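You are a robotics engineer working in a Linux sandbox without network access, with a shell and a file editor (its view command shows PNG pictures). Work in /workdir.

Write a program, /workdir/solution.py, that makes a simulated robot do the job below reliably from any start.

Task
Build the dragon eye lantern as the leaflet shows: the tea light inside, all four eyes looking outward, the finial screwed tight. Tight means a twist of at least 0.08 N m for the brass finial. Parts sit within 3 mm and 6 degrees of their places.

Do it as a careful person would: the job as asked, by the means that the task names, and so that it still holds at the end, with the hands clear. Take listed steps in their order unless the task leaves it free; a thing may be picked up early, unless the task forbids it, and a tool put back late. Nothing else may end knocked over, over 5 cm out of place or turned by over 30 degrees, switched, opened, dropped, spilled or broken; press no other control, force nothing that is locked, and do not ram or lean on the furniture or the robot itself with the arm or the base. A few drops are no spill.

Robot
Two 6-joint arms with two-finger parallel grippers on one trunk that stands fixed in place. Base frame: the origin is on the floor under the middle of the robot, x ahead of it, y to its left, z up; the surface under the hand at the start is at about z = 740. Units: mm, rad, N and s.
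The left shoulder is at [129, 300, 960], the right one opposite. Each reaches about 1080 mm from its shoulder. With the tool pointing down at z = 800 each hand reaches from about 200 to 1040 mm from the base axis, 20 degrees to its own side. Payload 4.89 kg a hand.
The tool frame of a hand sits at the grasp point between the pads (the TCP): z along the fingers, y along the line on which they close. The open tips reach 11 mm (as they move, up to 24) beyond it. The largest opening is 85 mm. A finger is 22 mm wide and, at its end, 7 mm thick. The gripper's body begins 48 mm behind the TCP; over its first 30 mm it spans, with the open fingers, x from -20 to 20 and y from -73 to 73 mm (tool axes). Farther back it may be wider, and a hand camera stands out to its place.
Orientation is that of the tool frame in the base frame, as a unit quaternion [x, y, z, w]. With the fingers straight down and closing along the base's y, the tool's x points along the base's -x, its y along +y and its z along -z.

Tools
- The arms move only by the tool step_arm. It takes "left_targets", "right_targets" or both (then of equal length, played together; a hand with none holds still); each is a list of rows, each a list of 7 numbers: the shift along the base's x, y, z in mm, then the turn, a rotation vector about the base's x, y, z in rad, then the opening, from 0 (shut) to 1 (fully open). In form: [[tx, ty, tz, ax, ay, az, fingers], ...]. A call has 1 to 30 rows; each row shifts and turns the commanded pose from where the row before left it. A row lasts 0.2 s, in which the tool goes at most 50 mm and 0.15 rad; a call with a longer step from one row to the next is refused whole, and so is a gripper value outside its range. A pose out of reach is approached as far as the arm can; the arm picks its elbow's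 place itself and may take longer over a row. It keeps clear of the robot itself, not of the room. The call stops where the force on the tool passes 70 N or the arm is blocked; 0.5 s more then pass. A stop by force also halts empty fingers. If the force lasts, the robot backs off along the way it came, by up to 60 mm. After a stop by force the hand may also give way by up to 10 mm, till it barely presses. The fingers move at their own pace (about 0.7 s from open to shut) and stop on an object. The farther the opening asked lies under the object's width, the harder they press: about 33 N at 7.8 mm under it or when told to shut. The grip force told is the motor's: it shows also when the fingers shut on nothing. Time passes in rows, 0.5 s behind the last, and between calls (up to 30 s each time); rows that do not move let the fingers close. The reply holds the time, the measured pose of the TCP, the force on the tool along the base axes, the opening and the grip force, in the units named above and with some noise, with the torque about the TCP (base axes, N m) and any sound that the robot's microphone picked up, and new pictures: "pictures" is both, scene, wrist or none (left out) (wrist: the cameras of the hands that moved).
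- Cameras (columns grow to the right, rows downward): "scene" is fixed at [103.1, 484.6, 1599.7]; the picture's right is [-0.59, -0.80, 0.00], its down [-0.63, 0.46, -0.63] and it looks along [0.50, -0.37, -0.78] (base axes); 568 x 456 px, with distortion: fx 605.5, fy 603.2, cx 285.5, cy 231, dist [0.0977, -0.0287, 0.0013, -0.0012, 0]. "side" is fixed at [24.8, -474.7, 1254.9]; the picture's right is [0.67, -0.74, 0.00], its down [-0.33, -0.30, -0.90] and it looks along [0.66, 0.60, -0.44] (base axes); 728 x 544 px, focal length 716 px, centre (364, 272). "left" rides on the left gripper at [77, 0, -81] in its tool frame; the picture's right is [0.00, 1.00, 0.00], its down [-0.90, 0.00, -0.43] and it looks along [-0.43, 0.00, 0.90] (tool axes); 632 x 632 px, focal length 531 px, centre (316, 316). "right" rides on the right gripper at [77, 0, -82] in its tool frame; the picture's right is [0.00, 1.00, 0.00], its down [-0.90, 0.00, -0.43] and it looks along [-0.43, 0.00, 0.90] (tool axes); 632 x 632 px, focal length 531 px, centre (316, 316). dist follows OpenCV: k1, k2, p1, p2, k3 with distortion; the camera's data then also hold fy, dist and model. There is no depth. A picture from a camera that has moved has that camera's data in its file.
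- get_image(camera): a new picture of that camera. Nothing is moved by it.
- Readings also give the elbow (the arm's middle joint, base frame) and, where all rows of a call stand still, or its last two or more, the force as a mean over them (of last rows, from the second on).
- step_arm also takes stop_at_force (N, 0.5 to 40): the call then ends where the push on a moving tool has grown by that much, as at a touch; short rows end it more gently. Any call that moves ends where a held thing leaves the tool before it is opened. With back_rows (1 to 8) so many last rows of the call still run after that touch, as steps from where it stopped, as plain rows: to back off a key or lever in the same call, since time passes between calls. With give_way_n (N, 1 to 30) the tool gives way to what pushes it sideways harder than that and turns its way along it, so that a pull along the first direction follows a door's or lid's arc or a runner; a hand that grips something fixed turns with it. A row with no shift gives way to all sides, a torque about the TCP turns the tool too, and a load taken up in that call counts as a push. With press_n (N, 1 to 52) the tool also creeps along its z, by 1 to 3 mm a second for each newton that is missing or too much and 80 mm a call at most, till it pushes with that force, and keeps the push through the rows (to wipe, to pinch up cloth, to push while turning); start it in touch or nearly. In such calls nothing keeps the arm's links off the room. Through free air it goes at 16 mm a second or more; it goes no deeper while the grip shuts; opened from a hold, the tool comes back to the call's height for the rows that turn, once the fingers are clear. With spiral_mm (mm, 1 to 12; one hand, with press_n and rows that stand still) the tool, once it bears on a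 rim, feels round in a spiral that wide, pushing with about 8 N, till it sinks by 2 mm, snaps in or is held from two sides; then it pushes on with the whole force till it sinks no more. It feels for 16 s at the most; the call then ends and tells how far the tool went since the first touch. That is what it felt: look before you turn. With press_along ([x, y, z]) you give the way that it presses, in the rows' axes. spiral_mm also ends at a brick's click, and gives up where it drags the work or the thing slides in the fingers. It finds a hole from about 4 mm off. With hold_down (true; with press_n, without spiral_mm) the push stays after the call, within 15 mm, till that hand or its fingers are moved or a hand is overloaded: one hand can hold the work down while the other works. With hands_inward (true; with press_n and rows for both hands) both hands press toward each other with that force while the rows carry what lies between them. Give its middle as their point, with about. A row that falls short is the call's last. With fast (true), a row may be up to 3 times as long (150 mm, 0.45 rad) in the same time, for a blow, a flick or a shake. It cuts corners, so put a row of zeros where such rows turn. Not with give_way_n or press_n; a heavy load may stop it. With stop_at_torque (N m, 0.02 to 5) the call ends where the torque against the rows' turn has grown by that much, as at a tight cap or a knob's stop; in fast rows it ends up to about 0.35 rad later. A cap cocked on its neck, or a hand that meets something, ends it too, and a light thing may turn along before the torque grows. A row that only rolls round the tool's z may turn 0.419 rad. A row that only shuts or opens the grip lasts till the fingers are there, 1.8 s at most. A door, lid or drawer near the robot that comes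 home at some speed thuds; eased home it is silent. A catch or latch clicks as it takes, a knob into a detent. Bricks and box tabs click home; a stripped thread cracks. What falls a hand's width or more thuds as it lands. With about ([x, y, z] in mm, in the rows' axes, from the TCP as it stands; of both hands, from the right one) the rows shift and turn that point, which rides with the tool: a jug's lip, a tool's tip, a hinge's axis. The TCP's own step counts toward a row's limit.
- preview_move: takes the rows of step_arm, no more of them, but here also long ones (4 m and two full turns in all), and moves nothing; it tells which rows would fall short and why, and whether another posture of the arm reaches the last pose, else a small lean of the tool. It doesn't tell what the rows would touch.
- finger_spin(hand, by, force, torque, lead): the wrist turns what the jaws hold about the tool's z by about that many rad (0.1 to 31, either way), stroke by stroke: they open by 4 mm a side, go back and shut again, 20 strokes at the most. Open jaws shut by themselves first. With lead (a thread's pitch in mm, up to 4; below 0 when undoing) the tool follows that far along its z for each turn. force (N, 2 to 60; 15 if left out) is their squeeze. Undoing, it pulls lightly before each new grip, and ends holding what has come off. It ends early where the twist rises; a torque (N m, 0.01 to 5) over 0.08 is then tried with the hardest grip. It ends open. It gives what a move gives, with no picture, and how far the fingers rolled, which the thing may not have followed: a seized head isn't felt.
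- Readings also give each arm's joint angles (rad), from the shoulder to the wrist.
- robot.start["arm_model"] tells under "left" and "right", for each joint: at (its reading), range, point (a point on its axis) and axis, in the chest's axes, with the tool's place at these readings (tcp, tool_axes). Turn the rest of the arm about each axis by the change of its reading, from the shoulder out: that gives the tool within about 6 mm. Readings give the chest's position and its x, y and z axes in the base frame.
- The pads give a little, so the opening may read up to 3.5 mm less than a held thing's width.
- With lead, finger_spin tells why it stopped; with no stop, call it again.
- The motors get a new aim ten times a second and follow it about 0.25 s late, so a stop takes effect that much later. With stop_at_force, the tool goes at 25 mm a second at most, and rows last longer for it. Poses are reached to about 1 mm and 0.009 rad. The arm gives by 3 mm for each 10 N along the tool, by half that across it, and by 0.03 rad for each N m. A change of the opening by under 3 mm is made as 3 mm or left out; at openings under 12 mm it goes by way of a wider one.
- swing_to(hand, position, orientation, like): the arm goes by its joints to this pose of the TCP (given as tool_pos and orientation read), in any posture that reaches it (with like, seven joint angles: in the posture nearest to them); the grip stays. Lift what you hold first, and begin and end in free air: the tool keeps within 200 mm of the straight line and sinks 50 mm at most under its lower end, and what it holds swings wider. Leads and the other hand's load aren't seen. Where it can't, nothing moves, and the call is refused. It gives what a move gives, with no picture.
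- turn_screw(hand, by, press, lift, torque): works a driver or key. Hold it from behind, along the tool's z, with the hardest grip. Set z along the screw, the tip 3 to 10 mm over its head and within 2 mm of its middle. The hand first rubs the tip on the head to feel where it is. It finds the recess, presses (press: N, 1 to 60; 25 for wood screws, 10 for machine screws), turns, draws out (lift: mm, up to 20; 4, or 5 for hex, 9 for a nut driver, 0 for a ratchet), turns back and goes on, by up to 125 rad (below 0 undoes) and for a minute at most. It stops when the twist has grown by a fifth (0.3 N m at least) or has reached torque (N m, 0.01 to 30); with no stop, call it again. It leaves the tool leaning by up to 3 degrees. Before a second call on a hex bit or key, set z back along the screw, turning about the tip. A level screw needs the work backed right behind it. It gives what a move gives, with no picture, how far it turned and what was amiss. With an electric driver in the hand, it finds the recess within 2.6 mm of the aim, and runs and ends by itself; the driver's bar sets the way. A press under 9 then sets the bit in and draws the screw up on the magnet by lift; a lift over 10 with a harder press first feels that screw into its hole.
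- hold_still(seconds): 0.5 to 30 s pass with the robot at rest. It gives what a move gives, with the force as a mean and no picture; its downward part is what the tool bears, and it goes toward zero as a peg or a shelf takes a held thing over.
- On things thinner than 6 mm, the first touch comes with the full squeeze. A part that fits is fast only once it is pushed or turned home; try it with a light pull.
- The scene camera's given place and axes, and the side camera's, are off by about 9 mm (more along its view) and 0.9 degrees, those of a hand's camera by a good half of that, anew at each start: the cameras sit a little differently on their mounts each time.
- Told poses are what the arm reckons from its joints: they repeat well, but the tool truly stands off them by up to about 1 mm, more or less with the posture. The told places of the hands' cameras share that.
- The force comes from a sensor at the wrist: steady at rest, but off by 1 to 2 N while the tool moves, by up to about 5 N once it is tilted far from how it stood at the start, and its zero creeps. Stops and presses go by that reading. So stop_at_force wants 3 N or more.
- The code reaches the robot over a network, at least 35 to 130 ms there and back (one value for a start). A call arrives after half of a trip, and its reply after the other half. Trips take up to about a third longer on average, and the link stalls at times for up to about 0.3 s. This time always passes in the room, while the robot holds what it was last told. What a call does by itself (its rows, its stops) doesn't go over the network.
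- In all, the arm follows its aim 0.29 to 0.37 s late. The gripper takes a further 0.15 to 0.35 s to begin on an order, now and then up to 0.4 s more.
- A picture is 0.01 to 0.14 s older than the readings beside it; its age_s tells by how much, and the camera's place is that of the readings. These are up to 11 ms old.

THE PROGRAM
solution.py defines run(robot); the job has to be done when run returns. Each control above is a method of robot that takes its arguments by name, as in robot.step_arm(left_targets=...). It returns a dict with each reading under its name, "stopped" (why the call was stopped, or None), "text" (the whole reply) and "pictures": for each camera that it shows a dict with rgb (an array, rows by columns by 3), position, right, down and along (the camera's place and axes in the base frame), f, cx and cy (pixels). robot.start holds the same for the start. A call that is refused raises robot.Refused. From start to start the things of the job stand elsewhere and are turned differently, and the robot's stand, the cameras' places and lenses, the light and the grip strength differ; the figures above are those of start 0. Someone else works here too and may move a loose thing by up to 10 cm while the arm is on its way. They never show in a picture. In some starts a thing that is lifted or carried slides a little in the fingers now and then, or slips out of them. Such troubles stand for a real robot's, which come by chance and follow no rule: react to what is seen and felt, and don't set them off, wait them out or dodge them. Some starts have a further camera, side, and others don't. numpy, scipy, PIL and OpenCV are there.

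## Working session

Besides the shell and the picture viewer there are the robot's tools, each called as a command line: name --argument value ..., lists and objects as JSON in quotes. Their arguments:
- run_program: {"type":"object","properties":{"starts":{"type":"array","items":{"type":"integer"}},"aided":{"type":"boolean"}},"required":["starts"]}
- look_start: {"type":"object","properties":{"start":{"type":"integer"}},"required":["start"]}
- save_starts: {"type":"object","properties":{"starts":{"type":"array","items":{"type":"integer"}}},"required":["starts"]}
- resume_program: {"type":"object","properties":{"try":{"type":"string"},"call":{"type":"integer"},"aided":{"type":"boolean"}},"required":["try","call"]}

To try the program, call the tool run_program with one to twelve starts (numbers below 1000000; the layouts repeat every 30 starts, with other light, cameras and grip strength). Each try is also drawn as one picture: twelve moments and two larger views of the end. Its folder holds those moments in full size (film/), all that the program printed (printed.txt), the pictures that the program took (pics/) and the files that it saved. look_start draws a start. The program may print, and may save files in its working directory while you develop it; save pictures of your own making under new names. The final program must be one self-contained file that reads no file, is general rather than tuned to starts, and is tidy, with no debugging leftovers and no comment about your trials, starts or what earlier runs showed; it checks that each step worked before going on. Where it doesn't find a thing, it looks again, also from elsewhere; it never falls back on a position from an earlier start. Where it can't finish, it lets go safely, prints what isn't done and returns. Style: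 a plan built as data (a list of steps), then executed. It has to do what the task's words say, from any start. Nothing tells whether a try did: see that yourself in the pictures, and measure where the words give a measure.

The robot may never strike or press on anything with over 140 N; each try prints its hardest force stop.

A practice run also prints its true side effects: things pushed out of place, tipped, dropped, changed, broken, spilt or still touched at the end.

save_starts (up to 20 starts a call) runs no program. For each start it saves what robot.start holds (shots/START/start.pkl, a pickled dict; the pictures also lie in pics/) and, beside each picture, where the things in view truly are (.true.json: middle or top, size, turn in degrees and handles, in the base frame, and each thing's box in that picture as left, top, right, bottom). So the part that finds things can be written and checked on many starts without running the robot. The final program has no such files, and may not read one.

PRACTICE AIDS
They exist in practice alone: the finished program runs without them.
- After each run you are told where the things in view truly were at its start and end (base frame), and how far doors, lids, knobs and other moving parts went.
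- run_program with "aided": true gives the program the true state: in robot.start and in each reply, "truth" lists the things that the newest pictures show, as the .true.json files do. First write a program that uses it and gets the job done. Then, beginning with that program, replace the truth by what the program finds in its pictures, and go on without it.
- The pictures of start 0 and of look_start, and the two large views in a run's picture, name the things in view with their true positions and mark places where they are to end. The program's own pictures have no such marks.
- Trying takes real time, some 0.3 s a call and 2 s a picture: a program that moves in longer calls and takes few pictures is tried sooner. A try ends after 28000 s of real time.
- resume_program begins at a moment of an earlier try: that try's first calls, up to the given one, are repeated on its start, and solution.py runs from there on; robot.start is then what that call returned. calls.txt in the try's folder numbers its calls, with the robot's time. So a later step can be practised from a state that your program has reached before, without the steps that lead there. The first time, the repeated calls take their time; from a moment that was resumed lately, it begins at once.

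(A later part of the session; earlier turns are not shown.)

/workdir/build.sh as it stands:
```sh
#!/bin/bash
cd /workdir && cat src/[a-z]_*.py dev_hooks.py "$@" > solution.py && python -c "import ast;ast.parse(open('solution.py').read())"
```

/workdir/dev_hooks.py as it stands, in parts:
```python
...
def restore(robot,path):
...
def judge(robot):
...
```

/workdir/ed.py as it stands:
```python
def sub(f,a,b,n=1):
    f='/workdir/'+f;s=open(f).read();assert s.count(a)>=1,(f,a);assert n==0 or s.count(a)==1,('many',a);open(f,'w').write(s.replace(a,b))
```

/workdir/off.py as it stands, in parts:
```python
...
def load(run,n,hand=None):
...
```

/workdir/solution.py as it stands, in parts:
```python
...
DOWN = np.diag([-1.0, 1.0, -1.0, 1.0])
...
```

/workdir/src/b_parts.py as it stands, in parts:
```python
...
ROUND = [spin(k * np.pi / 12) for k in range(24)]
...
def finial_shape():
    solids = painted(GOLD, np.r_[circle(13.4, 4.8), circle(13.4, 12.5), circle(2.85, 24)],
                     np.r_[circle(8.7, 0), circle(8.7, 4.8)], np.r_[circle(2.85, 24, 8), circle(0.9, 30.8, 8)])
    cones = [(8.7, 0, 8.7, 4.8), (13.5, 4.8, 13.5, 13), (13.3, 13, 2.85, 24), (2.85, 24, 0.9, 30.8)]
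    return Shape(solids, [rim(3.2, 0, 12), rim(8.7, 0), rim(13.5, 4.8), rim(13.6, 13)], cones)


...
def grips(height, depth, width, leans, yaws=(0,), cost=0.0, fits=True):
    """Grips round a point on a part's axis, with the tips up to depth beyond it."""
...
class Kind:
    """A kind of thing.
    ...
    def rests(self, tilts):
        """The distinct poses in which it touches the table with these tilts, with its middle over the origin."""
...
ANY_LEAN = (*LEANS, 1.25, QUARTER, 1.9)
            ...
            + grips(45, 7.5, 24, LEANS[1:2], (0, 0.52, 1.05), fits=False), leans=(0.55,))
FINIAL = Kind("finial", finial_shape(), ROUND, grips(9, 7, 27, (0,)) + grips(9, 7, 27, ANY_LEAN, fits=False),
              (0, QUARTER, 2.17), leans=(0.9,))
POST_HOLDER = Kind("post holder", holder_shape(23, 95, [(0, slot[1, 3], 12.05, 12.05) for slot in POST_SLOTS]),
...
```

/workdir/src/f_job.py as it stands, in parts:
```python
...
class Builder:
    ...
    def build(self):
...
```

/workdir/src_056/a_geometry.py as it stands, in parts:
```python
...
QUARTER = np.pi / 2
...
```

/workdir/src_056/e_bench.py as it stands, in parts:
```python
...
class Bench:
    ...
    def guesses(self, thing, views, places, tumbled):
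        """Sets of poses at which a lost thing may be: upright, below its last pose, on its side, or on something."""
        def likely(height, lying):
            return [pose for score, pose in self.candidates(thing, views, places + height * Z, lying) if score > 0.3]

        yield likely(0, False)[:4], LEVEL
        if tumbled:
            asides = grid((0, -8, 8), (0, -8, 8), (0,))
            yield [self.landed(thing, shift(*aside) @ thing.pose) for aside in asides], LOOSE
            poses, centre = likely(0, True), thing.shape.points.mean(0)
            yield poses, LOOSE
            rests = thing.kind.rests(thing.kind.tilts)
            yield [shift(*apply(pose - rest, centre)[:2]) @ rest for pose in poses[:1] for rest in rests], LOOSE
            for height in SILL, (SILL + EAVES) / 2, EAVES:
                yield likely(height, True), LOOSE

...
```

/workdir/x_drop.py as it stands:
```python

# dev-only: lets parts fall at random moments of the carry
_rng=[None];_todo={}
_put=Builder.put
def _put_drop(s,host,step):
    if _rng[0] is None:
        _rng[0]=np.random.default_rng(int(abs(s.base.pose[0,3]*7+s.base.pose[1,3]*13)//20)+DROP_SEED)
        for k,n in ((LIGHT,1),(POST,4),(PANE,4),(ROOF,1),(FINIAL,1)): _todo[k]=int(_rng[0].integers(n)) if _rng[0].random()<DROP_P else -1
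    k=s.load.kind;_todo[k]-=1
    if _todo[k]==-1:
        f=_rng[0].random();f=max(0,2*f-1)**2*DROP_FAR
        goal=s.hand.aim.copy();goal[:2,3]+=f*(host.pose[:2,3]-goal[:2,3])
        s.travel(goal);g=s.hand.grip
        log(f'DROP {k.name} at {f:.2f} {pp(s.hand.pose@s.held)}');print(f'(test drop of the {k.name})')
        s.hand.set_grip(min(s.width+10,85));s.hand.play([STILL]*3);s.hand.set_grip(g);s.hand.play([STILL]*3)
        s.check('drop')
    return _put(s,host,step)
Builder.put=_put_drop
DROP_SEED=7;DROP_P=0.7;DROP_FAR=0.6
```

View /workdir/v/a.png

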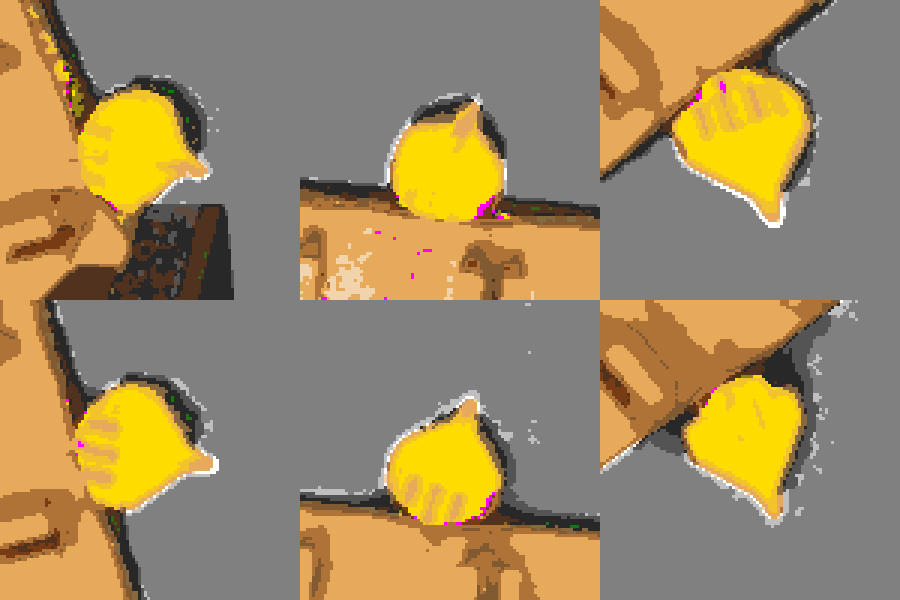

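```bash
cd /workdir && export OMP_NUM_THREADS=1 && python - <<'E'
from ed import sub
sub('src/e_bench.py','            rests = thing.kind.rests(thing.kind.tilts)\n','            rests = thing.kind.rests(thing.kind.tilts + thing.kind.leans)\n')
E
timeout 200 python t_116.py | grep -v "^\['"; (nohup sh -c 'python t_find.py src_056 0 1 > f_old.txt 2>&1 & python t_find.py src 0 1 > f_new.txt 2>&1; wait; echo done > f_done' >/dev/null 2>&1 &); rm -f f_done
```

```text
99 from truth n160 e0.79 t0.72 f0.58 c0.90 merit 1.79 at [561.6  384.37 756.63] lean 59
    1 n120 e0.48 t0.46 f0.31 c0.83 merit 1.20 at [562.35 378.45 755.42] lean 0
    9 n122 e0.22 t0.21 f0.00 c0.00 merit 0.21 at [523.9  454.17 755.7 ] lean 0
    10 n173 e0.54 t0.52 f0.33 c0.92 merit 1.31 at [562.66 384.45 753.48] lean 89
    73 n155 e0.71 t0.67 f0.53 c0.88 merit 1.66 at [561.74 384.39 756.78] lean 54
    10 n229 e0.42 t0.42 f0.20 c0.85 merit 1.04 at [556.22 380.4  760.01] lean 128
    10 n209 e0.39 t0.39 f0.08 c0.21 merit 0.58 at [536.46 362.2  816.26] lean 91
    7 n244 e0.36 t0.41 f0.06 c0.18 merit 0.53 at [532.45 359.92 859.63] lean 48
104 from truth n173 e0.82 t0.80 f0.57 c0.93 merit 1.85 at [561.18 384.05 755.92] lean 59
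    1 n109 e0.49 t0.46 f0.28 c0.82 merit 1.17 at [561.58 378.18 755.41] lean 0
    9 n216 e0.52 t0.51 f0.34 c0.87 merit 1.29 at [561.55 373.08 749.57] lean 121
    10 n181 e0.52 t0.50 f0.32 c0.86 merit 1.26 at [561.66 385.19 753.45] lean 81
    73 n168 e0.71 t0.69 f0.50 c0.90 merit 1.65 at [561.23 383.9  756.38] lean 55
    10 n219 e0.49 t0.49 f0.26 c0.87 merit 1.19 at [560.49 381.88 759.85] lean 90
    10 n284 e0.32 t0.33 f0.05 c0.26 merit 0.50 at [547.95 352.51 811.21] lean 124
    9 n241 e0.41 t0.40 f0.04 c0.24 merit 0.56 at [540.17 325.66 854.97] lean 118
```

```bash
cd /workdir && for i in $(seq 170); do [ -f f_done ] && break; sleep 10; done; join <(awk '{print $1"_"$2,$3,$4,$5,$6,$7}' f_old.txt|sort) <(awk '{print $1"_"$2,"|",$4,$5,$6,$7}' f_new.txt|sort) | awk '{d=($3!=$8||$4!=$9||$5!=$10); n++; if(d||$3=="False"||$4>4) print; a+=$6; b+=$11} END{print n" cases; seconds old/new",a,b}'
```

```text
Still running in the background as job /tmp/bash_jobs.1000/05cc9131db64 (pid 14889).
```

```bash
cat /tmp/bash_jobs.1000/05cc9131db64/stdout; cd /workdir; tail -2 f_new.txt
```

```text
044_start81_60 pane False - - 30s | False - - 30s
056_start115_88 finial False - - 12s | False - - 14s
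056_start116_104 finial False - - 23s | True 1 56/59 28s
056_start116_99 finial True 13 122/59 24s | True 1 55/59 27s
056_start118_72 pane False - - 38s | False - - 36s
61 cases; seconds old/new 740 790
056_start120 80 roof True 1 0/0 28s
056_start120 92 finial True 1 0/0 1s
```

```bash
cd /workdir && python - <<'E'
import pickle
for s,n in ((113,14),(116,99),(117,77)):
    S=pickle.load(open(f'runs/056_start{s}/v_{n:03d}_.pkl','rb'))['state'];pickle.dump(S,open(f'st_{s}.pkl','wb'));print(s,S['calls'],S['aim'][:3,3])
E
cat > x_res.py <<'E'
def run(robot):
    here=np.array(robot.start['left_tool_pos'])
    path=min((f'/workdir/st_{s}.pkl' for s in (113,116,117)),key=lambda p:np.linalg.norm(pickle.load(open(p,'rb'))['aim'][:3,3]-here))
    b=restore(robot,path);b.hand.aim=b.hand.pose
    try: b.build()
    except Exception: print(traceback.format_exc()[-400:])
    judge(b.robot)
E
./build.sh x_res.py
```

```text
113 45 [573.69168379  80.19681724 994.52357594]
116 490 [450.44089569 454.34804522 994.44623272]
117 349 [521.74458081 164.44016396 994.58912231]
```

resume_program --try "056_start113" --call 45 --aided true

```text
start 113: the program ran to its end; ended at 1068 s after 569 calls; force stops 0; side effects: none; picture: runs/057_start113/film.png
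truly, at the start (base frame, mm): lantern base middle [702.0, 233.0, 754.0], turned -82.0 degrees; electric tea light middle [590.0, -81.0, 761.0], turned 156.0 degrees; grooved post middle [507.0, 109.0, 802.0], turned -92.0 degrees; eye pane middle [619.0, 369.0, 793.0], turned -78.0 degrees; grooved post middle [555.0, 107.0, 802.0], turned -92.0 degrees; eye pane middle [668.0, 380.0, 793.0], turned -78.0 degrees; grooved post middle [603.0, 105.0, 802.0], turned -92.0 degrees; eye pane middle [717.0, 390.0, 793.0], turned -78.0 degrees; grooved post middle [651.0, 103.0, 802.0], turned -92.0 degrees; eye pane middle [766.0, 400.0, 793.0], turned -78.0 degrees; lantern roof middle [715.0, -32.0, 772.0], turned 40.0 degrees; brass finial middle [530.0, 402.0, 755.0], turned 2.0 degrees; post holder middle [579.0, 106.0, 753.0], turned -92.0 degrees; pane holder middle [698.0, 386.0, 753.0], turned -78.0 degrees; nylon bush middle [578.0, -256.0, 761.0], turned -90.0 degrees; spacer pillar middle [630.0, -265.0, 776.0], turned -90.0 degrees
truly, at the end (base frame, mm): lantern base middle [702.0, 233.0, 754.0], turned -82.0 degrees; grooved post middle [738.0, 280.0, 802.0], turned -83.0 degrees; grooved post middle [654.0, 269.0, 802.0], turned -82.0 degrees; eye pane middle [707.0, 188.0, 810.0], turned 8.0 degrees; grooved post middle [749.0, 197.0, 802.0], turned -82.0 degrees; eye pane middle [656.0, 227.0, 809.0], turned -82.0 degrees; grooved post middle [666.0, 186.0, 802.0], turned -83.0 degrees; eye pane middle [747.0, 239.0, 809.0], turned 98.0 degrees; lantern roof middle [701.0, 233.0, 877.0], turned 97.0 degrees; brass finial middle [701.0, 233.0, 914.0], turned -16.0 degrees; leaflet middle [925.0, 125.0, 873.0], turned -89.0 degrees; pane holder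 middle [698.0, 386.0, 753.0], turned -78.0 degrees; post holder middle [579.0, 106.0, 753.0], turned -92.0 degrees; bridge bar middle [525.0, -570.0, 744.0], turned -88.0 degrees; thick washer middle [578.0, -394.0, 759.0], turned -90.0 degrees; thick washer middle [578.0, -348.0, 759.0], turned -90.0 degrees
The lantern is built; the finial took a twist of 0.18 N m.
```

resume_program --try "056_start116" --call 490 --aided true

```text
start 116: the program ran to its end; ended at 1334 s after 207 calls; force stops 0; side effects: lantern finial was dropped, not set down; lantern roof was dropped, not set down; lantern pane was dropped, not set down; picture: runs/058_start116/film.png
truly, at the start (base frame, mm): lantern base middle [608.0, 153.0, 754.0], turned 112.0 degrees; electric tea light middle [434.0, -34.0, 761.0], turned -112.0 degrees; grooved post middle [556.0, -96.0, 802.0], turned -53.0 degrees; eye pane middle [536.0, 314.0, 793.0], turned -75.0 degrees; grooved post middle [594.0, -67.0, 802.0], turned -53.0 degrees; eye pane middle [584.0, 326.0, 793.0], turned -75.0 degrees; grooved post middle [633.0, -38.0, 802.0], turned -53.0 degrees; eye pane middle [632.0, 339.0, 793.0], turned -75.0 degrees; grooved post middle [671.0, -9.0, 802.0], turned -53.0 degrees; eye pane middle [681.0, 351.0, 793.0], turned -75.0 degrees; lantern roof middle [446.0, -236.0, 772.0], turned 77.0 degrees; brass finial middle [523.0, 453.0, 755.0], turned -40.0 degrees; pane holder middle [614.0, 334.0, 753.0], turned -75.0 degrees; post holder middle [614.0, -52.0, 753.0], turned -53.0 degrees; spacer pillar middle [530.0, -365.0, 776.0], turned -90.0 degrees; nylon bush middle [478.0, -356.0, 761.0], turned -90.0 degrees
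truly, at the end (base frame, mm): lantern base middle [608.0, 153.0, 754.0], turned 112.0 degrees; eye pane middle [624.0, 110.0, 809.0], turned 21.0 degrees; grooved post middle [554.0, 177.0, 802.0], turned -69.0 degrees; grooved post middle [662.0, 130.0, 802.0], turned -69.0 degrees; eye pane middle [566.0, 136.0, 809.0], turned -69.0 degrees; grooved post middle [584.0, 99.0, 802.0], turned 21.0 degrees; lantern roof middle [608.0, 153.0, 877.0], turned 110.0 degrees; brass finial middle [608.0, 153.0, 914.0], turned -96.0 degrees; leaflet middle [876.0, 210.0, 873.0], turned -92.0 degrees; pane holder middle [612.0, 333.0, 753.0], turned -75.0 degrees; post holder middle [614.0, -52.0, 753.0], turned -53.0 degrees; thick washer middle [478.0, -494.0, 759.0], turned -90.0 degrees; thick washer middle [478.0, -448.0, 759.0], turned -90.0 degrees; nylon bush middle [478.0, -402.0, 761.0], turned -90.0 degrees; centring pin middle [530.0, -485.0, 768.0], turned -90.0 degrees; spacer pillar middle [530.0, -425.0, 776.0], turned -90.0 degrees
Trouble: the finial slipped out of the fingers.
Trouble: the finial slipped out of the fingers.
The lantern is built; the finial took a twist of 0.23 N m.
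```

resume_program --try "056_start117" --call 349 --aided true

```text
start 117: the program ran to its end; ended at 1220 s after 234 calls; force stops 0; side effects: none; picture: runs/059_start117/film.png
truly, at the start (base frame, mm): lantern base middle [453.0, 153.0, 754.0], turned -48.0 degrees; electric tea light middle [429.0, -102.0, 761.0], turned -72.0 degrees; grooved post middle [399.0, 20.0, 802.0], turned -91.0 degrees; eye pane middle [433.0, 351.0, 793.0], turned -92.0 degrees; grooved post middle [447.0, 19.0, 802.0], turned -91.0 degrees; eye pane middle [483.0, 349.0, 793.0], turned -92.0 degrees; grooved post middle [495.0, 19.0, 802.0], turned -91.0 degrees; eye pane middle [533.0, 348.0, 793.0], turned -92.0 degrees; grooved post middle [543.0, 18.0, 802.0], turned -91.0 degrees; eye pane middle [583.0, 346.0, 793.0], turned -92.0 degrees; lantern roof middle [729.0, -134.0, 772.0], turned -84.0 degrees; brass finial middle [595.0, 164.0, 755.0], turned 43.0 degrees; post holder middle [471.0, 19.0, 753.0], turned -91.0 degrees; pane holder middle [514.0, 348.0, 753.0], turned -92.0 degrees; leaflet middle [827.0, 229.0, 873.0], turned -80.0 degrees
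truly, at the end (base frame, mm): lantern base middle [453.0, 153.0, 754.0], turned -48.0 degrees; grooved post middle [394.0, 156.0, 802.0], turned -138.0 degrees; grooved post middle [450.0, 93.0, 802.0], turned -138.0 degrees; eye pane middle [419.0, 122.0, 809.0], turned -49.0 degrees; grooved post middle [513.0, 149.0, 802.0], turned -138.0 degrees; eye pane middle [484.0, 118.0, 809.0], turned 41.0 degrees; lantern roof middle [454.0, 152.0, 876.0], turned -139.0 degrees; brass finial middle [454.0, 152.0, 914.0], turned -28.0 degrees; post holder middle [471.0, 19.0, 753.0], turned -91.0 degrees; thick washer middle [428.0, -494.0, 759.0], turned -90.0 degrees; centring pin middle [480.0, -485.0, 768.0], turned -90.0 degrees; thick washer middle [428.0, -448.0, 759.0], turned -90.0 degrees; spacer pillar middle [480.0, -425.0, 776.0], turned -90.0 degrees; nylon bush middle [428.0, -402.0, 761.0], turned -90.0 degrees; pane holder middle [513.0, 348.0, 753.0], turned -92.0 degrees; spacer pillar middle [480.0, -365.0, 776.0], turned -90.0 degrees
Trouble: the finial slipped out of the fingers.
Trouble: the finial slipped out of the fingers.
The lantern is built; the finial took a twist of 0.20 N m.
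```

```bash
cd /workdir && cp solution_046.py solution.py; for R in $(ls -dt runs/* | head -3); do echo $R; grep "TROUBLE\|PICK \(fin\|tea\)\|JUDGE\|SET DOWN\|spot " $R/log.txt | sed 's/  */ /g' | cut -c1-190 | head -24; done
```

```text
runs/059_start117
 spot finial True n124 e0.80 t0.78 c0.82 [702.49 49.12 759.4 ] rot [ 68.09 -125.38 -67.56]
PICK finial [702.49 49.12 759.4 ] rot [ 68.09 -125.38 -67.56] grip [21.27 0. 9. ] rot [ 0. 90. 0.]
TROUBLE the finial slipped out of the fingers n149 e0.85 t0.83 c0.95
 spot finial True n251 e0.77 t0.78 c0.82 [707.94 45.1 759.55] rot [ -65.13 -104.75 -7.58]
PICK finial [707.94 45.1 759.55] rot [ -65.13 -104.75 -7.58] grip [21.27 0. 9. ] rot [ 0. 90. 0.]
SET DOWN
PICK finial [640. 185.4 753.4] rot [ 69.28 -69.28 69.28] grip [-10.07 0. 25.42] rot [ 0. -31.51 0. ]
SET DOWN
TROUBLE the finial slipped out of the fingers n144 e0.71 t0.70 c0.80
 spot finial True n115 e0.77 t0.78 c0.94 [665.91 197.93 740.01] rot [ -0. -0. -10.31]
PICK finial [665.91 197.93 740.01] rot [ -0. -0. -10.31] grip [ 0. 0. 26.07] rot [0. 0. 0.]
JUDGE light 0.5/0/0, post 0.3/0/0, post 0.7/0/0, post 1.1/0/0, post 0.9/0/0, pane 2.2/0/0, pane 1.8/-1/0, pane 1.2/0/0, pane 2.5/-1/0, roof 1.5/-1/0, inial 1.7/-0/0 cpu=58
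runs/058_start116
 spot finial True n222 e0.59 t0.60 c0.90 [561.5 386.5 758.16] rot [122.97 0.79 1.41]
PICK finial [561.5 386.5 758.16] rot [122.97 0.79 1.41] grip [19.91 0. 2.2 ] rot [ 0. 108.86 0. ]
TROUBLE the finial slipped out of the fingers n104 e0.52 t0.51 c0.74
 spot finial True n170 e0.74 t0.71 c0.88 [561.71 371.27 747.17] rot [ 2.37 -85.21 -157.7 ]
PICK finial [561.71 371.27 747.17] rot [ 2.37 -85.21 -157.7 ] grip [-14.08 0. 23.23] rot [ 0. -44.69 0. ]
SET DOWN
PICK finial [430. 230. 740.] rot [ 0. 0. 15.] grip [ 0. 0. 26.07] rot [0. 0. 0.]
TROUBLE the finial slipped out of the fingers n121 e0.95 t0.95 c0.92
 spot finial True n116 e0.97 t0.97 c0.96 [437.61 237.92 739.98] rot [ -0. -0. -13.75]
PICK finial [437.61 237.92 739.98] rot [ -0. -0. -13.75] grip [ 0. 0. 26.07] rot [0. 0. 0.]
JUDGE light 0.5/-0/0, post 1.0/-1/0, post 1.0/-1/1, post 0.7/-1/0, post 1.0/-1/0, pane 2.1/-1/0, pane 2.1/-1/0, pane 1.1/-1/0, pane 2.1/0/0, roof 0.5/-2/0, inial 1.0/0/0 cpu=65
runs/057_start113
 spot tea light True n178 e0.73 t0.70 c0.92 [594.6 8.15 757.89] rot [50.7 91.19 86.64]
PICK tea light [594.6 8.15 757.89] rot [50.7 91.19 86.64] grip [-18.43 0. 17.12] rot [ 0. -71.62 0. ]
SET DOWN
PICK tea light [560. 541.5 759. ] rot [ 69.28 69.28 -69.28] grip [-8.95 0. 25.59] rot [ 0. -31.51 0. ]
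SET DOWN
PICK tea light [540. 230. 740.] rot [ 0. 0. -75.] grip [ 0. 0. 29.29] rot [0. 0. 0.]
PICK finial [530.06 401.72 740. ] rot [ 0. 0. 10.31] grip [ 0. 0. 26.07] rot [0. 0. 0.]
JUDGE light 0.5/0/0, post 0.5/-1/0, post 0.6/0/0, post 0.5/0/0, post 0.5/-1/0, pane 1.3/0/0, pane 1.7/0/0, pane 2.2/0/0, pane 1.2/0/0, roof 1.1/-1/0, inial 1.4/0/0 cpu=87
```

```bash
cd /workdir && python - <<'E'
from ed import sub
sub('src/b_parts.py','''FINIAL = Kind("finial", finial_shape(), ROUND, grips(9, 7, 27, (0,)) + grips(9, 7, 27, ANY_LEAN, fits=False),
              (0, QUARTER, 2.17), leans=(0.9,))''','''FINIAL = Kind("finial", finial_shape(), ROUND, grips(9, 7, 27, (0,)) + grips(9, 16, 27, ANY_LEAN[2:], fits=False)
              + grips(9, 7, 27, ANY_LEAN, cost=4, fits=False), (0, QUARTER, 2.17), leans=(0.9,))''')
E
awk 'length>120' src/*.py; sed -i 's/DROP_SEED=7/DROP_SEED=11/' x_drop.py && ./build.sh x_drop.py && echo built
```

```text
built
```

run_program --starts '[121,122,123,124,125,127,128,129]' --aided true

```text
start 121: the program ran to its end; ended at 1261 s after 572 calls; force stops 0; side effects: none; picture: runs/060_start121/film.png
truly, at the start (base frame, mm): lantern base middle [580.0, 144.0, 754.0], turned -27.0 degrees; electric tea light middle [509.0, -61.0, 761.0], turned 27.0 degrees; grooved post middle [586.0, -13.0, 802.0], turned -85.0 degrees; eye pane middle [514.0, 324.0, 793.0], turned -87.0 degrees; grooved post middle [633.0, -9.0, 802.0], turned -85.0 degrees; eye pane middle [563.0, 326.0, 793.0], turned -87.0 degrees; grooved post middle [681.0, -5.0, 802.0], turned -85.0 degrees; eye pane middle [613.0, 329.0, 793.0], turned -87.0 degrees; grooved post middle [729.0, 0.0, 802.0], turned -85.0 degrees; eye pane middle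 [663.0, 331.0, 793.0], turned -87.0 degrees; lantern roof middle [603.0, -173.0, 772.0], turned -95.0 degrees; brass finial middle [719.0, 139.0, 755.0], turned -41.0 degrees; pane holder middle [594.0, 328.0, 753.0], turned -87.0 degrees; post holder middle [657.0, -7.0, 753.0], turned -85.0 degrees; nylon bush middle [578.0, -356.0, 761.0], turned -90.0 degrees; spacer pillar middle [630.0, -365.0, 776.0], turned -90.0 degrees
truly, at the end (base frame, mm): lantern base middle [580.0, 144.0, 754.0], turned -27.0 degrees; grooved post middle [523.0, 125.0, 802.0], turned 153.0 degrees; eye pane middle [559.0, 103.0, 809.0], turned -27.0 degrees; grooved post middle [598.0, 88.0, 802.0], turned -117.0 degrees; lantern roof middle [580.0, 144.0, 876.0], turned -117.0 degrees; brass finial middle [580.0, 144.0, 914.0], turned -80.0 degrees; post holder middle [657.0, -7.0, 753.0], turned -85.0 degrees; pane holder middle [593.0, 328.0, 753.0], turned -87.0 degrees; thick washer middle [578.0, -494.0, 759.0], turned -90.0 degrees; thick washer middle [578.0, -448.0, 759.0], turned -90.0 degrees; nylon bush middle [578.0, -402.0, 761.0], turned -90.0 degrees; nylon bush middle [578.0, -356.0, 761.0], turned -90.0 degrees; centring pin middle [630.0, -485.0, 768.0], turned -90.0 degrees; spacer pillar middle [630.0, -425.0, 776.0], turned -90.0 degrees; bridge bar middle [525.0, -670.0, 744.0], turned -88.0 degrees; leaflet middle [964.0, 85.0, 873.0], turned -99.0 degrees
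(test drop of the tea light)
Trouble: the tea light slipped out of the fingers.
(test drop of the post)
Trouble: the post slipped out of the fingers.
(test drop of the pane)
Trouble: the pane slipped out of the fingers.
(test drop of the roof)
Trouble: the roof slipped out of the fingers.
(test drop of the finial)
Trouble: the finial slipped out of the fingers.
The lantern is built; the finial took a twist of 0.20 N m.

start 122: the program ran to its end; ended at 1354 s after 367 calls; force stops 0; side effects: none; picture: runs/060_start122/film.png
truly, at the start (base frame, mm): lantern base middle [643.0, 141.0, 754.0], turned 105.0 degrees; electric tea light middle [463.0, 102.0, 761.0], turned -141.0 degrees; grooved post middle [471.0, 5.0, 802.0], turned -88.0 degrees; eye pane middle [465.0, 335.0, 793.0], turned -97.0 degrees; grooved post middle [519.0, 6.0, 802.0], turned -88.0 degrees; eye pane middle [514.0, 329.0, 793.0], turned -97.0 degrees; grooved post middle [567.0, 8.0, 802.0], turned -88.0 degrees; eye pane middle [564.0, 323.0, 793.0], turned -97.0 degrees; grooved post middle [615.0, 10.0, 802.0], turned -88.0 degrees; eye pane middle [613.0, 316.0, 793.0], turned -97.0 degrees; lantern roof middle [550.0, -172.0, 772.0], turned -84.0 degrees; brass finial middle [749.0, 293.0, 755.0], turned 67.0 degrees; pane holder middle [545.0, 325.0, 753.0], turned -97.0 degrees; post holder middle [543.0, 7.0, 753.0], turned -88.0 degrees; spacer pillar middle [580.0, -365.0, 776.0], turned -90.0 degrees; nylon bush middle [528.0, -356.0, 761.0], turned -90.0 degrees
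truly, at the end (base frame, mm): lantern base middle [643.0, 141.0, 754.0], turned 105.0 degrees; electric tea light middle [644.0, 141.0, 773.0], turned -58.0 degrees; grooved post middle [506.0, 14.0, 811.0], turned -108.0 degrees; eye pane middle [465.0, 335.0, 793.0], turned -97.0 degrees; grooved post middle [526.0, 7.0, 802.0], turned -88.0 degrees; eye pane middle [514.0, 329.0, 793.0], turned -97.0 degrees; grooved post middle [567.0, 8.0, 802.0], turned -88.0 degrees; eye pane middle [564.0, 323.0, 793.0], turned -97.0 degrees; grooved post middle [615.0, 10.0, 802.0], turned -88.0 degrees; eye pane middle [613.0, 316.0, 793.0], turned -97.0 degrees; lantern roof middle [550.0, -172.0, 772.0], turned -84.0 degrees; brass finial middle [749.0, 293.0, 755.0], turned 67.0 degrees; leaflet middle [988.0, 68.0, 873.0], turned -93.0 degrees; post holder middle [543.0, 7.0, 753.0], turned -88.0 degrees; thick washer middle [528.0, -494.0, 759.0], turned -90.0 degrees; thick washer middle [528.0, -448.0, 759.0], turned -90.0 degrees
(test drop of the tea light)
Trouble: the tea light slipped out of the fingers.
(test drop of the post)
Trouble: the post slipped out of the fingers.
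Trouble: the post is nowhere to be seen.
Trouble: the post is nowhere to be seen.
Trouble: the post is nowhere to be seen.
Trouble: the post is nowhere to be seen.
Trouble: the post is nowhere to be seen.
Trouble: the post is not where it should be.
Trouble: the post is nowhere to be seen.
Not done: post, pane, roof, finial

start 123: the program ran to its end; ended at 292 s after 133 calls; force stops 0; side effects: pressed on wallx+ with the arm or base; picture: runs/060_start123/film.png
truly, at the start (base frame, mm): lantern base middle [595.0, 206.0, 754.0], turned 68.0 degrees; electric tea light middle [774.0, 55.0, 761.0], turned 93.0 degrees; grooved post middle [548.0, 9.0, 802.0], turned -86.0 degrees; eye pane middle [541.0, 363.0, 793.0], turned -93.0 degrees; grooved post middle [596.0, 13.0, 802.0], turned -86.0 degrees; eye pane middle [591.0, 360.0, 793.0], turned -93.0 degrees; grooved post middle [644.0, 16.0, 802.0], turned -86.0 degrees; eye pane middle [641.0, 357.0, 793.0], turned -93.0 degrees; grooved post middle [692.0, 19.0, 802.0], turned -86.0 degrees; eye pane middle [691.0, 354.0, 793.0], turned -93.0 degrees; lantern roof middle [608.0, -148.0, 772.0], turned -155.0 degrees; brass finial middle [684.0, 475.0, 755.0], turned 95.0 degrees; post holder middle [620.0, 14.0, 753.0], turned -86.0 degrees; pane holder middle [621.0, 358.0, 753.0], turned -93.0 degrees; spacer pillar middle [580.0, -315.0, 776.0], turned -90.0 degrees; nylon bush middle [528.0, -306.0, 761.0], turned -90.0 degrees
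truly, at the end (base frame, mm): lantern base middle [595.0, 206.0, 754.0], turned 68.0 degrees; electric tea light middle [528.0, 500.0, 761.0], turned 12.0 degrees; grooved post middle [548.0, 9.0, 802.0], turned -86.0 degrees; eye pane middle [541.0, 363.0, 793.0], turned -93.0 degrees; grooved post middle [596.0, 13.0, 802.0], turned -86.0 degrees; eye pane middle [591.0, 360.0, 793.0], turned -93.0 degrees; grooved post middle [644.0, 16.0, 802.0], turned -86.0 degrees; eye pane middle [641.0, 357.0, 793.0], turned -93.0 degrees; grooved post middle [692.0, 19.0, 802.0], turned -86.0 degrees; eye pane middle [691.0, 354.0, 793.0], turned -93.0 degrees; lantern roof middle [608.0, -148.0, 772.0], turned -155.0 degrees; brass finial middle [684.0, 475.0, 755.0], turned 95.0 degrees; pane holder middle [621.0, 358.0, 753.0], turned -93.0 degrees; thick washer middle [528.0, -444.0, 759.0], turned -90.0 degrees; thick washer middle [528.0, -398.0, 759.0], turned -90.0 degrees; centring pin middle [580.0, -435.0, 768.0], turned -90.0 degrees
(test drop of the tea light)
Trouble: the tea light slipped out of the fingers.
Trouble: the arm stopped: stopped in row 29 (left hand): the arm was blocked (forearm on something outside); the commanded pose is now the measured one.
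Trouble: the arm stopped: stopped in row 29 (left hand): the arm was blocked (forearm on something outside); the commanded pose is now the measured one.
Trouble: the arm stopped: stopped in row 29 (left hand): the arm was blocked (forearm on something outside); the commanded pose is now the measured one.
Trouble: the arm stopped: stopped in row 29 (left hand): the arm was blocked (forearm on something outside); the commanded pose is now the measured one.
Trouble: the arm stopped: stopped in row 29 (left hand): the arm was blocked (forearm on something outside); the commanded pose is now the measured one.
Trouble: the arm stopped: stopped in row 29 (left hand): the arm was blocked (forearm on something outside); the commanded pose is now the measured one.
Trouble: the arm stopped: stopped in row 29 (left hand): the arm was blocked (forearm on something outside); the commanded pose is now the measured one.
Not done: tea light, post, pane, roof, finial

start 124: the program ran to its end; ended at 1032 s after 515 calls; force stops 0; side effects: none; picture: runs/060_start124/film.png
truly, at the start (base frame, mm): lantern base middle [545.0, 150.0, 754.0], turned 172.0 degrees; electric tea light middle [525.0, -131.0, 761.0], turned 26.0 degrees; grooved post middle [465.0, 3.0, 802.0], turned -82.0 degrees; eye pane middle [442.0, 315.0, 793.0], turned -87.0 degrees; grooved post middle [513.0, 10.0, 802.0], turned -82.0 degrees; eye pane middle [492.0, 318.0, 793.0], turned -87.0 degrees; grooved post middle [560.0, 17.0, 802.0], turned -82.0 degrees; eye pane middle [542.0, 321.0, 793.0], turned -87.0 degrees; grooved post middle [608.0, 24.0, 802.0], turned -82.0 degrees; eye pane middle [591.0, 324.0, 793.0], turned -87.0 degrees; lantern roof middle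 [660.0, -142.0, 772.0], turned -36.0 degrees; brass finial middle [480.0, 469.0, 755.0], turned -161.0 degrees; post holder middle [536.0, 13.0, 753.0], turned -82.0 degrees; pane holder middle [522.0, 320.0, 753.0], turned -87.0 degrees; spacer pillar middle [530.0, -315.0, 776.0], turned -90.0 degrees; nylon bush middle [478.0, -306.0, 761.0], turned -90.0 degrees
truly, at the end (base frame, mm): lantern base middle [545.0, 150.0, 754.0], turned 172.0 degrees; grooved post middle [592.0, 186.0, 802.0], turned -98.0 degrees; grooved post middle [509.0, 198.0, 802.0], turned -97.0 degrees; eye pane middle [539.0, 105.0, 809.0], turned -8.0 degrees; grooved post middle [498.0, 114.0, 802.0], turned -97.0 degrees; eye pane middle [590.0, 144.0, 809.0], turned 82.0 degrees; grooved post middle [581.0, 103.0, 802.0], turned -98.0 degrees; eye pane middle [500.0, 157.0, 809.0], turned -98.0 degrees; lantern roof middle [545.0, 150.0, 877.0], turned -8.0 degrees; brass finial middle [545.0, 150.0, 914.0], turned 69.0 degrees; post holder middle [536.0, 13.0, 753.0], turned -82.0 degrees; pane holder middle [522.0, 320.0, 753.0], turned -87.0 degrees; thick washer middle [478.0, -444.0, 759.0], turned -90.0 degrees; thick washer middle [478.0, -398.0, 759.0], turned -90.0 degrees; centring pin middle [530.0, -435.0, 768.0], turned -90.0 degrees; leaflet middle [853.0, 181.0, 873.0], turned -92.0 degrees
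(test drop of the post)
Trouble: the post slipped out of the fingers.
(test drop of the roof)
Trouble: the roof slipped out of the fingers.
(test drop of the finial)
Trouble: the finial slipped out of the fingers.
The lantern is built; the finial took a twist of 0.18 N m.

start 125: the program ran to its end; ended at 1438 s after 750 calls; force stops 0; side effects: none; picture: runs/060_start125/film.png
truly, at the start (base frame, mm): lantern base middle [532.0, 196.0, 754.0], turned -173.0 degrees; electric tea light middle [681.0, 69.0, 761.0], turned 97.0 degrees; grooved post middle [461.0, 5.0, 802.0], turned -79.0 degrees; eye pane middle [495.0, 437.0, 793.0], turned -114.0 degrees; grooved post middle [508.0, 14.0, 802.0], turned -79.0 degrees; eye pane middle [540.0, 417.0, 793.0], turned -114.0 degrees; grooved post middle [555.0, 23.0, 802.0], turned -79.0 degrees; eye pane middle [586.0, 396.0, 793.0], turned -114.0 degrees; grooved post middle [602.0, 32.0, 802.0], turned -79.0 degrees; eye pane middle [632.0, 376.0, 793.0], turned -114.0 degrees; lantern roof middle [649.0, -165.0, 772.0], turned 68.0 degrees; brass finial middle [429.0, 199.0, 755.0], turned 0.0 degrees; post holder middle [531.0, 19.0, 753.0], turned -79.0 degrees; pane holder middle [568.0, 404.0, 753.0], turned -114.0 degrees; spacer pillar middle [530.0, -315.0, 776.0], turned -90.0 degrees; nylon bush middle [478.0, -306.0, 761.0], turned -90.0 degrees
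truly, at the end (base frame, mm): lantern base middle [532.0, 196.0, 754.0], turned -174.0 degrees; grooved post middle [570.0, 242.0, 802.0], turned -84.0 degrees; grooved post middle [487.0, 234.0, 802.0], turned -85.0 degrees; eye pane middle [578.0, 201.0, 809.0], turned 95.0 degrees; grooved post middle [495.0, 151.0, 802.0], turned -175.0 degrees; eye pane middle [537.0, 151.0, 809.0], turned 5.0 degrees; grooved post middle [578.0, 159.0, 802.0], turned -84.0 degrees; eye pane middle [487.0, 192.0, 809.0], turned -85.0 degrees; lantern roof middle [532.0, 197.0, 877.0], turned 95.0 degrees; brass finial middle [532.0, 197.0, 914.0], turned -14.0 degrees; post holder middle [531.0, 19.0, 753.0], turned -79.0 degrees; thick washer middle [478.0, -444.0, 759.0], turned -90.0 degrees; pane holder middle [569.0, 404.0, 753.0], turned -114.0 degrees; thick washer middle [478.0, -398.0, 759.0], turned -90.0 degrees; centring pin middle [530.0, -435.0, 768.0], turned -90.0 degrees; nylon bush middle [478.0, -352.0, 761.0], turned -90.0 degrees
(test drop of the tea light)
Trouble: the tea light slipped out of the fingers.
(test drop of the post)
Trouble: the post slipped out of the fingers.
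(test drop of the pane)
Trouble: the pane slipped out of the fingers.
(test drop of the roof)
Trouble: the roof slipped out of the fingers.
(test drop of the finial)
Trouble: the finial slipped out of the fingers.
Trouble: the finial slipped out of the fingers.
The lantern is built; the finial took a twist of 0.19 N m.

start 127: the program ran to its end; ended at 909 s after 458 calls; force stops 0; side effects: none; picture: runs/060_start127/film.png
truly, at the start (base frame, mm): lantern base middle [650.0, 119.0, 754.0], turned -122.0 degrees; electric tea light middle [698.0, -86.0, 761.0], turned 126.0 degrees; grooved post middle [481.0, -31.0, 802.0], turned -95.0 degrees; eye pane middle [556.0, 321.0, 793.0], turned -78.0 degrees; grooved post middle [529.0, -35.0, 802.0], turned -95.0 degrees; eye pane middle [605.0, 331.0, 793.0], turned -78.0 degrees; grooved post middle [576.0, -39.0, 802.0], turned -95.0 degrees; eye pane middle [654.0, 342.0, 793.0], turned -78.0 degrees; grooved post middle [624.0, -43.0, 802.0], turned -95.0 degrees; eye pane middle [703.0, 352.0, 793.0], turned -78.0 degrees; lantern roof middle [638.0, -234.0, 772.0], turned -152.0 degrees; brass finial middle [504.0, 157.0, 755.0], turned -80.0 degrees; pane holder middle [635.0, 338.0, 753.0], turned -78.0 degrees; post holder middle [552.0, -37.0, 753.0], turned -95.0 degrees; spacer pillar middle [530.0, -365.0, 776.0], turned -90.0 degrees; nylon bush middle [478.0, -356.0, 761.0], turned -90.0 degrees
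truly, at the end (base frame, mm): lantern base middle [650.0, 119.0, 754.0], turned -122.0 degrees; grooved post middle [663.0, 61.0, 802.0], turned -123.0 degrees; eye pane middle [625.0, 80.0, 809.0], turned -32.0 degrees; grooved post middle [592.0, 106.0, 802.0], turned -122.0 degrees; grooved post middle [637.0, 177.0, 802.0], turned -122.0 degrees; lantern roof middle [649.0, 119.0, 876.0], turned -122.0 degrees; brass finial middle [649.0, 119.0, 914.0], turned -77.0 degrees; leaflet middle [879.0, 120.0, 873.0], turned -86.0 degrees; post holder middle [552.0, -37.0, 753.0], turned -95.0 degrees; thick washer middle [478.0, -494.0, 759.0], turned -90.0 degrees; thick washer middle [478.0, -448.0, 759.0], turned -90.0 degrees; nylon bush middle [478.0, -402.0, 761.0], turned -90.0 degrees; centring pin middle [530.0, -485.0, 768.0], turned -90.0 degrees; pane holder middle [635.0, 337.0, 753.0], turned -77.0 degrees; spacer pillar middle [530.0, -425.0, 776.0], turned -90.0 degrees; nylon bush middle [478.0, -356.0, 761.0], turned -90.0 degrees
(test drop of the pane)
Trouble: the pane slipped out of the fingers.
The lantern is built; the finial took a twist of 0.20 N m.

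start 128: the program ran to its end; ended at 1060 s after 495 calls; force stops 0; side effects: none; picture: runs/060_start128/film.png
truly, at the start (base frame, mm): lantern base middle [680.0, 147.0, 754.0], turned -73.0 degrees; electric tea light middle [518.0, 54.0, 761.0], turned -107.0 degrees; grooved post middle [589.0, 25.0, 802.0], turned -89.0 degrees; eye pane middle [502.0, 393.0, 793.0], turned -90.0 degrees; grooved post middle [637.0, 25.0, 802.0], turned -89.0 degrees; eye pane middle [552.0, 394.0, 793.0], turned -90.0 degrees; grooved post middle [685.0, 25.0, 802.0], turned -89.0 degrees; eye pane middle [602.0, 394.0, 793.0], turned -90.0 degrees; grooved post middle [733.0, 26.0, 802.0], turned -89.0 degrees; eye pane middle [652.0, 394.0, 793.0], turned -90.0 degrees; lantern roof middle [667.0, -139.0, 772.0], turned 180.0 degrees; brass finial middle [816.0, 274.0, 755.0], turned 110.0 degrees; post holder middle [661.0, 25.0, 753.0], turned -89.0 degrees; spacer pillar middle [630.0, -315.0, 776.0], turned -90.0 degrees; pane holder middle [583.0, 394.0, 753.0], turned -90.0 degrees; nylon bush middle [578.0, -306.0, 761.0], turned -90.0 degrees
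truly, at the end (base frame, mm): lantern base middle [680.0, 147.0, 754.0], turned -73.0 degrees; grooved post middle [628.0, 175.0, 802.0], turned -73.0 degrees; eye pane middle [694.0, 103.0, 809.0], turned 17.0 degrees; grooved post middle [733.0, 119.0, 802.0], turned -73.0 degrees; grooved post middle [652.0, 94.0, 802.0], turned 17.0 degrees; eye pane middle [636.0, 133.0, 809.0], turned 107.0 degrees; lantern roof middle [680.0, 146.0, 877.0], turned -163.0 degrees; brass finial middle [680.0, 146.0, 914.0], turned 92.0 degrees; post holder middle [662.0, 25.0, 753.0], turned -89.0 degrees; leaflet middle [981.0, 124.0, 873.0], turned -87.0 degrees; pane holder middle [583.0, 394.0, 753.0], turned -90.0 degrees; thick washer middle [578.0, -444.0, 759.0], turned -90.0 degrees; thick washer middle [578.0, -398.0, 759.0], turned -90.0 degrees; bridge bar middle [525.0, -620.0, 744.0], turned -88.0 degrees; nylon bush middle [578.0, -352.0, 761.0], turned -90.0 degrees; centring pin middle [630.0, -435.0, 768.0], turned -90.0 degrees
(test drop of the tea light)
Trouble: the tea light slipped out of the fingers.
(test drop of the post)
Trouble: the post slipped out of the fingers.
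(test drop of the pane)
Trouble: the pane slipped out of the fingers.
Trouble: the pane is not where it should be.
The lantern is built; the finial took a twist of 0.24 N m.

start 129: the program ran to its end; ended at 1467 s after 768 calls; force stops 0; side effects: none; picture: runs/060_start129/film.png
truly, at the start (base frame, mm): lantern base middle [481.0, 170.0, 754.0], turned -66.0 degrees; electric tea light middle [452.0, 0.0, 761.0], turned -98.0 degrees; grooved post middle [528.0, 18.0, 802.0], turned -91.0 degrees; eye pane middle [503.0, 422.0, 793.0], turned -110.0 degrees; grooved post middle [576.0, 18.0, 802.0], turned -91.0 degrees; eye pane middle [550.0, 404.0, 793.0], turned -110.0 degrees; grooved post middle [624.0, 17.0, 802.0], turned -91.0 degrees; eye pane middle [596.0, 387.0, 793.0], turned -110.0 degrees; grooved post middle [672.0, 17.0, 802.0], turned -91.0 degrees; eye pane middle [643.0, 369.0, 793.0], turned -110.0 degrees; lantern roof middle [708.0, -144.0, 772.0], turned -33.0 degrees; brass finial middle [638.0, 255.0, 755.0], turned -45.0 degrees; post holder middle [600.0, 18.0, 753.0], turned -91.0 degrees; pane holder middle [578.0, 394.0, 753.0], turned -110.0 degrees; spacer pillar middle [530.0, -315.0, 776.0], turned -90.0 degrees; nylon bush middle [478.0, -306.0, 761.0], turned -90.0 degrees
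truly, at the end (base frame, mm): lantern base middle [481.0, 170.0, 754.0], turned -66.0 degrees; electric tea light middle [481.0, 170.0, 773.0], turned -91.0 degrees; grooved post middle [502.0, 225.0, 802.0], turned -66.0 degrees; eye pane middle [463.0, 211.0, 809.0], turned -157.0 degrees; grooved post middle [426.0, 191.0, 802.0], turned -66.0 degrees; eye pane middle [522.0, 189.0, 809.0], turned 115.0 degrees; grooved post middle [537.0, 148.0, 802.0], turned -66.0 degrees; eye pane middle [499.0, 128.0, 809.0], turned -156.0 degrees; grooved post middle [460.0, 114.0, 802.0], turned -67.0 degrees; eye pane middle [749.0, 530.0, 745.0], turned -72.0 degrees; lantern roof middle [708.0, -144.0, 772.0], turned -33.0 degrees; brass finial middle [638.0, 255.0, 755.0], turned -45.0 degrees; thick washer middle [478.0, -444.0, 759.0], turned -90.0 degrees; thick washer middle [478.0, -398.0, 759.0], turned -90.0 degrees; centring pin middle [530.0, -435.0, 768.0], turned -90.0 degrees; post holder middle [600.0, 18.0, 753.0], turned -90.0 degrees
(test drop of the post)
Trouble: the post slipped out of the fingers.
(test drop of the pane)
Trouble: the pane slipped out of the fingers.
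Trouble: the pane does not go in.
Trouble: the pane does not sit right in the fingers.
Trouble: the pane is not where it should be.
Trouble: the pane does not sit right in the fingers.
Trouble: the pane is not where it should be.
Trouble: the pane does not sit right in the fingers.
Trouble: the pane is not where it should be.
Trouble: the pane cannot be taken where it lies.
Trouble: the pane cannot be taken where it lies.
Trouble: the pane cannot be taken where it lies.
Trouble: the pane cannot be taken where it lies.
Not done: pane, roof, finial
```

```bash
cd /workdir && cp solution_046.py solution.py; N=$(ls -dt runs/* | head -1 | cut -c6-8); for R in runs/${N}_*; do echo $R prevF $(grep -c "preview False" $R/log.txt) reach $(grep -c "out of reach" $R/log.txt) stagings $(grep -c "SET DOWN" $R/log.txt); grep JUDGE $R/log.txt; done
```

```text
runs/060_start121 prevF 0 reach 0 stagings 1
JUDGE light 0.5/0/0, post 0.8/-0/0, post 0.6/0/0, post 0.8/0/0, post 0.8/-1/0, pane 1.8/0/0, pane 1.8/0/0, pane 1.8/0/0, pane 1.8/-180/180, roof 0.5/0/0, inial 1.0/0/0 cpu=323
runs/060_start122 prevF 0 reach 0 stagings 1
JUDGE light 1.1/0/0, post 131.5/-33/19, post 120.2/-13/10, post 93.8/-13/0, post 79.6/-13/0, pane 225.6/68/3, pane 187.6/68/3, pane 155.6/68/3, pane 134.5/68/3, roof 342.8/-9/0, inial 243.5/-0/0 cpu=880
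runs/060_start123 prevF 2 reach 0 stagings 9
JUDGE light 301.8/-0/0, post 158.7/26/0, post 140.1/26/0, post 137.8/26/0, post 151.5/26/0, pane 136.7/109/3, pane 116.0/109/3, pane 115.0/109/3, pane 134.2/109/3, roof 369.3/-43/0, inial 324.4/-0/0 cpu=106
runs/060_start124 prevF 0 reach 0 stagings 2
JUDGE light 0.5/0/0, post 0.5/0/0, post 0.6/1/0, post 0.5/1/0, post 0.5/0/0, pane 2.2/0/0, pane 1.2/0/0, pane 1.2/0/0, pane 1.5/0/0, roof 0.5/0/0, inial 1.0/-0/0 cpu=185
runs/060_start125 prevF 0 reach 0 stagings 5
JUDGE light 1.1/-0/0, post 0.6/-0/0, post 1.3/-1/0, post 1.2/-1/0, post 0.4/-0/0, pane 2.6/0/0, pane 2.0/-1/0, pane 1.1/-1/0, pane 1.2/-1/0, roof 1.1/-1/0, inial 1.4/-0/0 cpu=344
runs/060_start127 prevF 0 reach 0 stagings 0
JUDGE light 0.5/0/0, post 0.4/-1/0, post 0.4/0/0, post 0.4/0/0, post 0.4/0/0, pane 2.2/0/0, pane 1.6/0/0, pane 1.6/0/0, pane 2.2/0/0, roof 1.1/0/0, inial 1.4/0/0 cpu=172
runs/060_start128 prevF 0 reach 0 stagings 0
JUDGE light 1.5/0/0, post 0.5/0/0, post 0.5/0/0, post 0.6/0/0, post 0.6/0/0, pane 0.8/0/0, pane 2.0/0/0, pane 2.0/0/0, pane 2.0/-180/180, roof 1.1/-0/0, inial 1.4/0/0 cpu=202
runs/060_start129 prevF 4 reach 0 stagings 3
JUDGE light 0.5/-0/0, post 0.5/0/0, post 0.5/0/0, post 0.9/0/0, post 0.6/-1/0, pane 0.7/-1/0, pane 1.2/1/0, pane 1.6/-180/180, pane 415.8/174/90, roof 401.3/33/0, inial 238.4/0/0 cpu=605
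```

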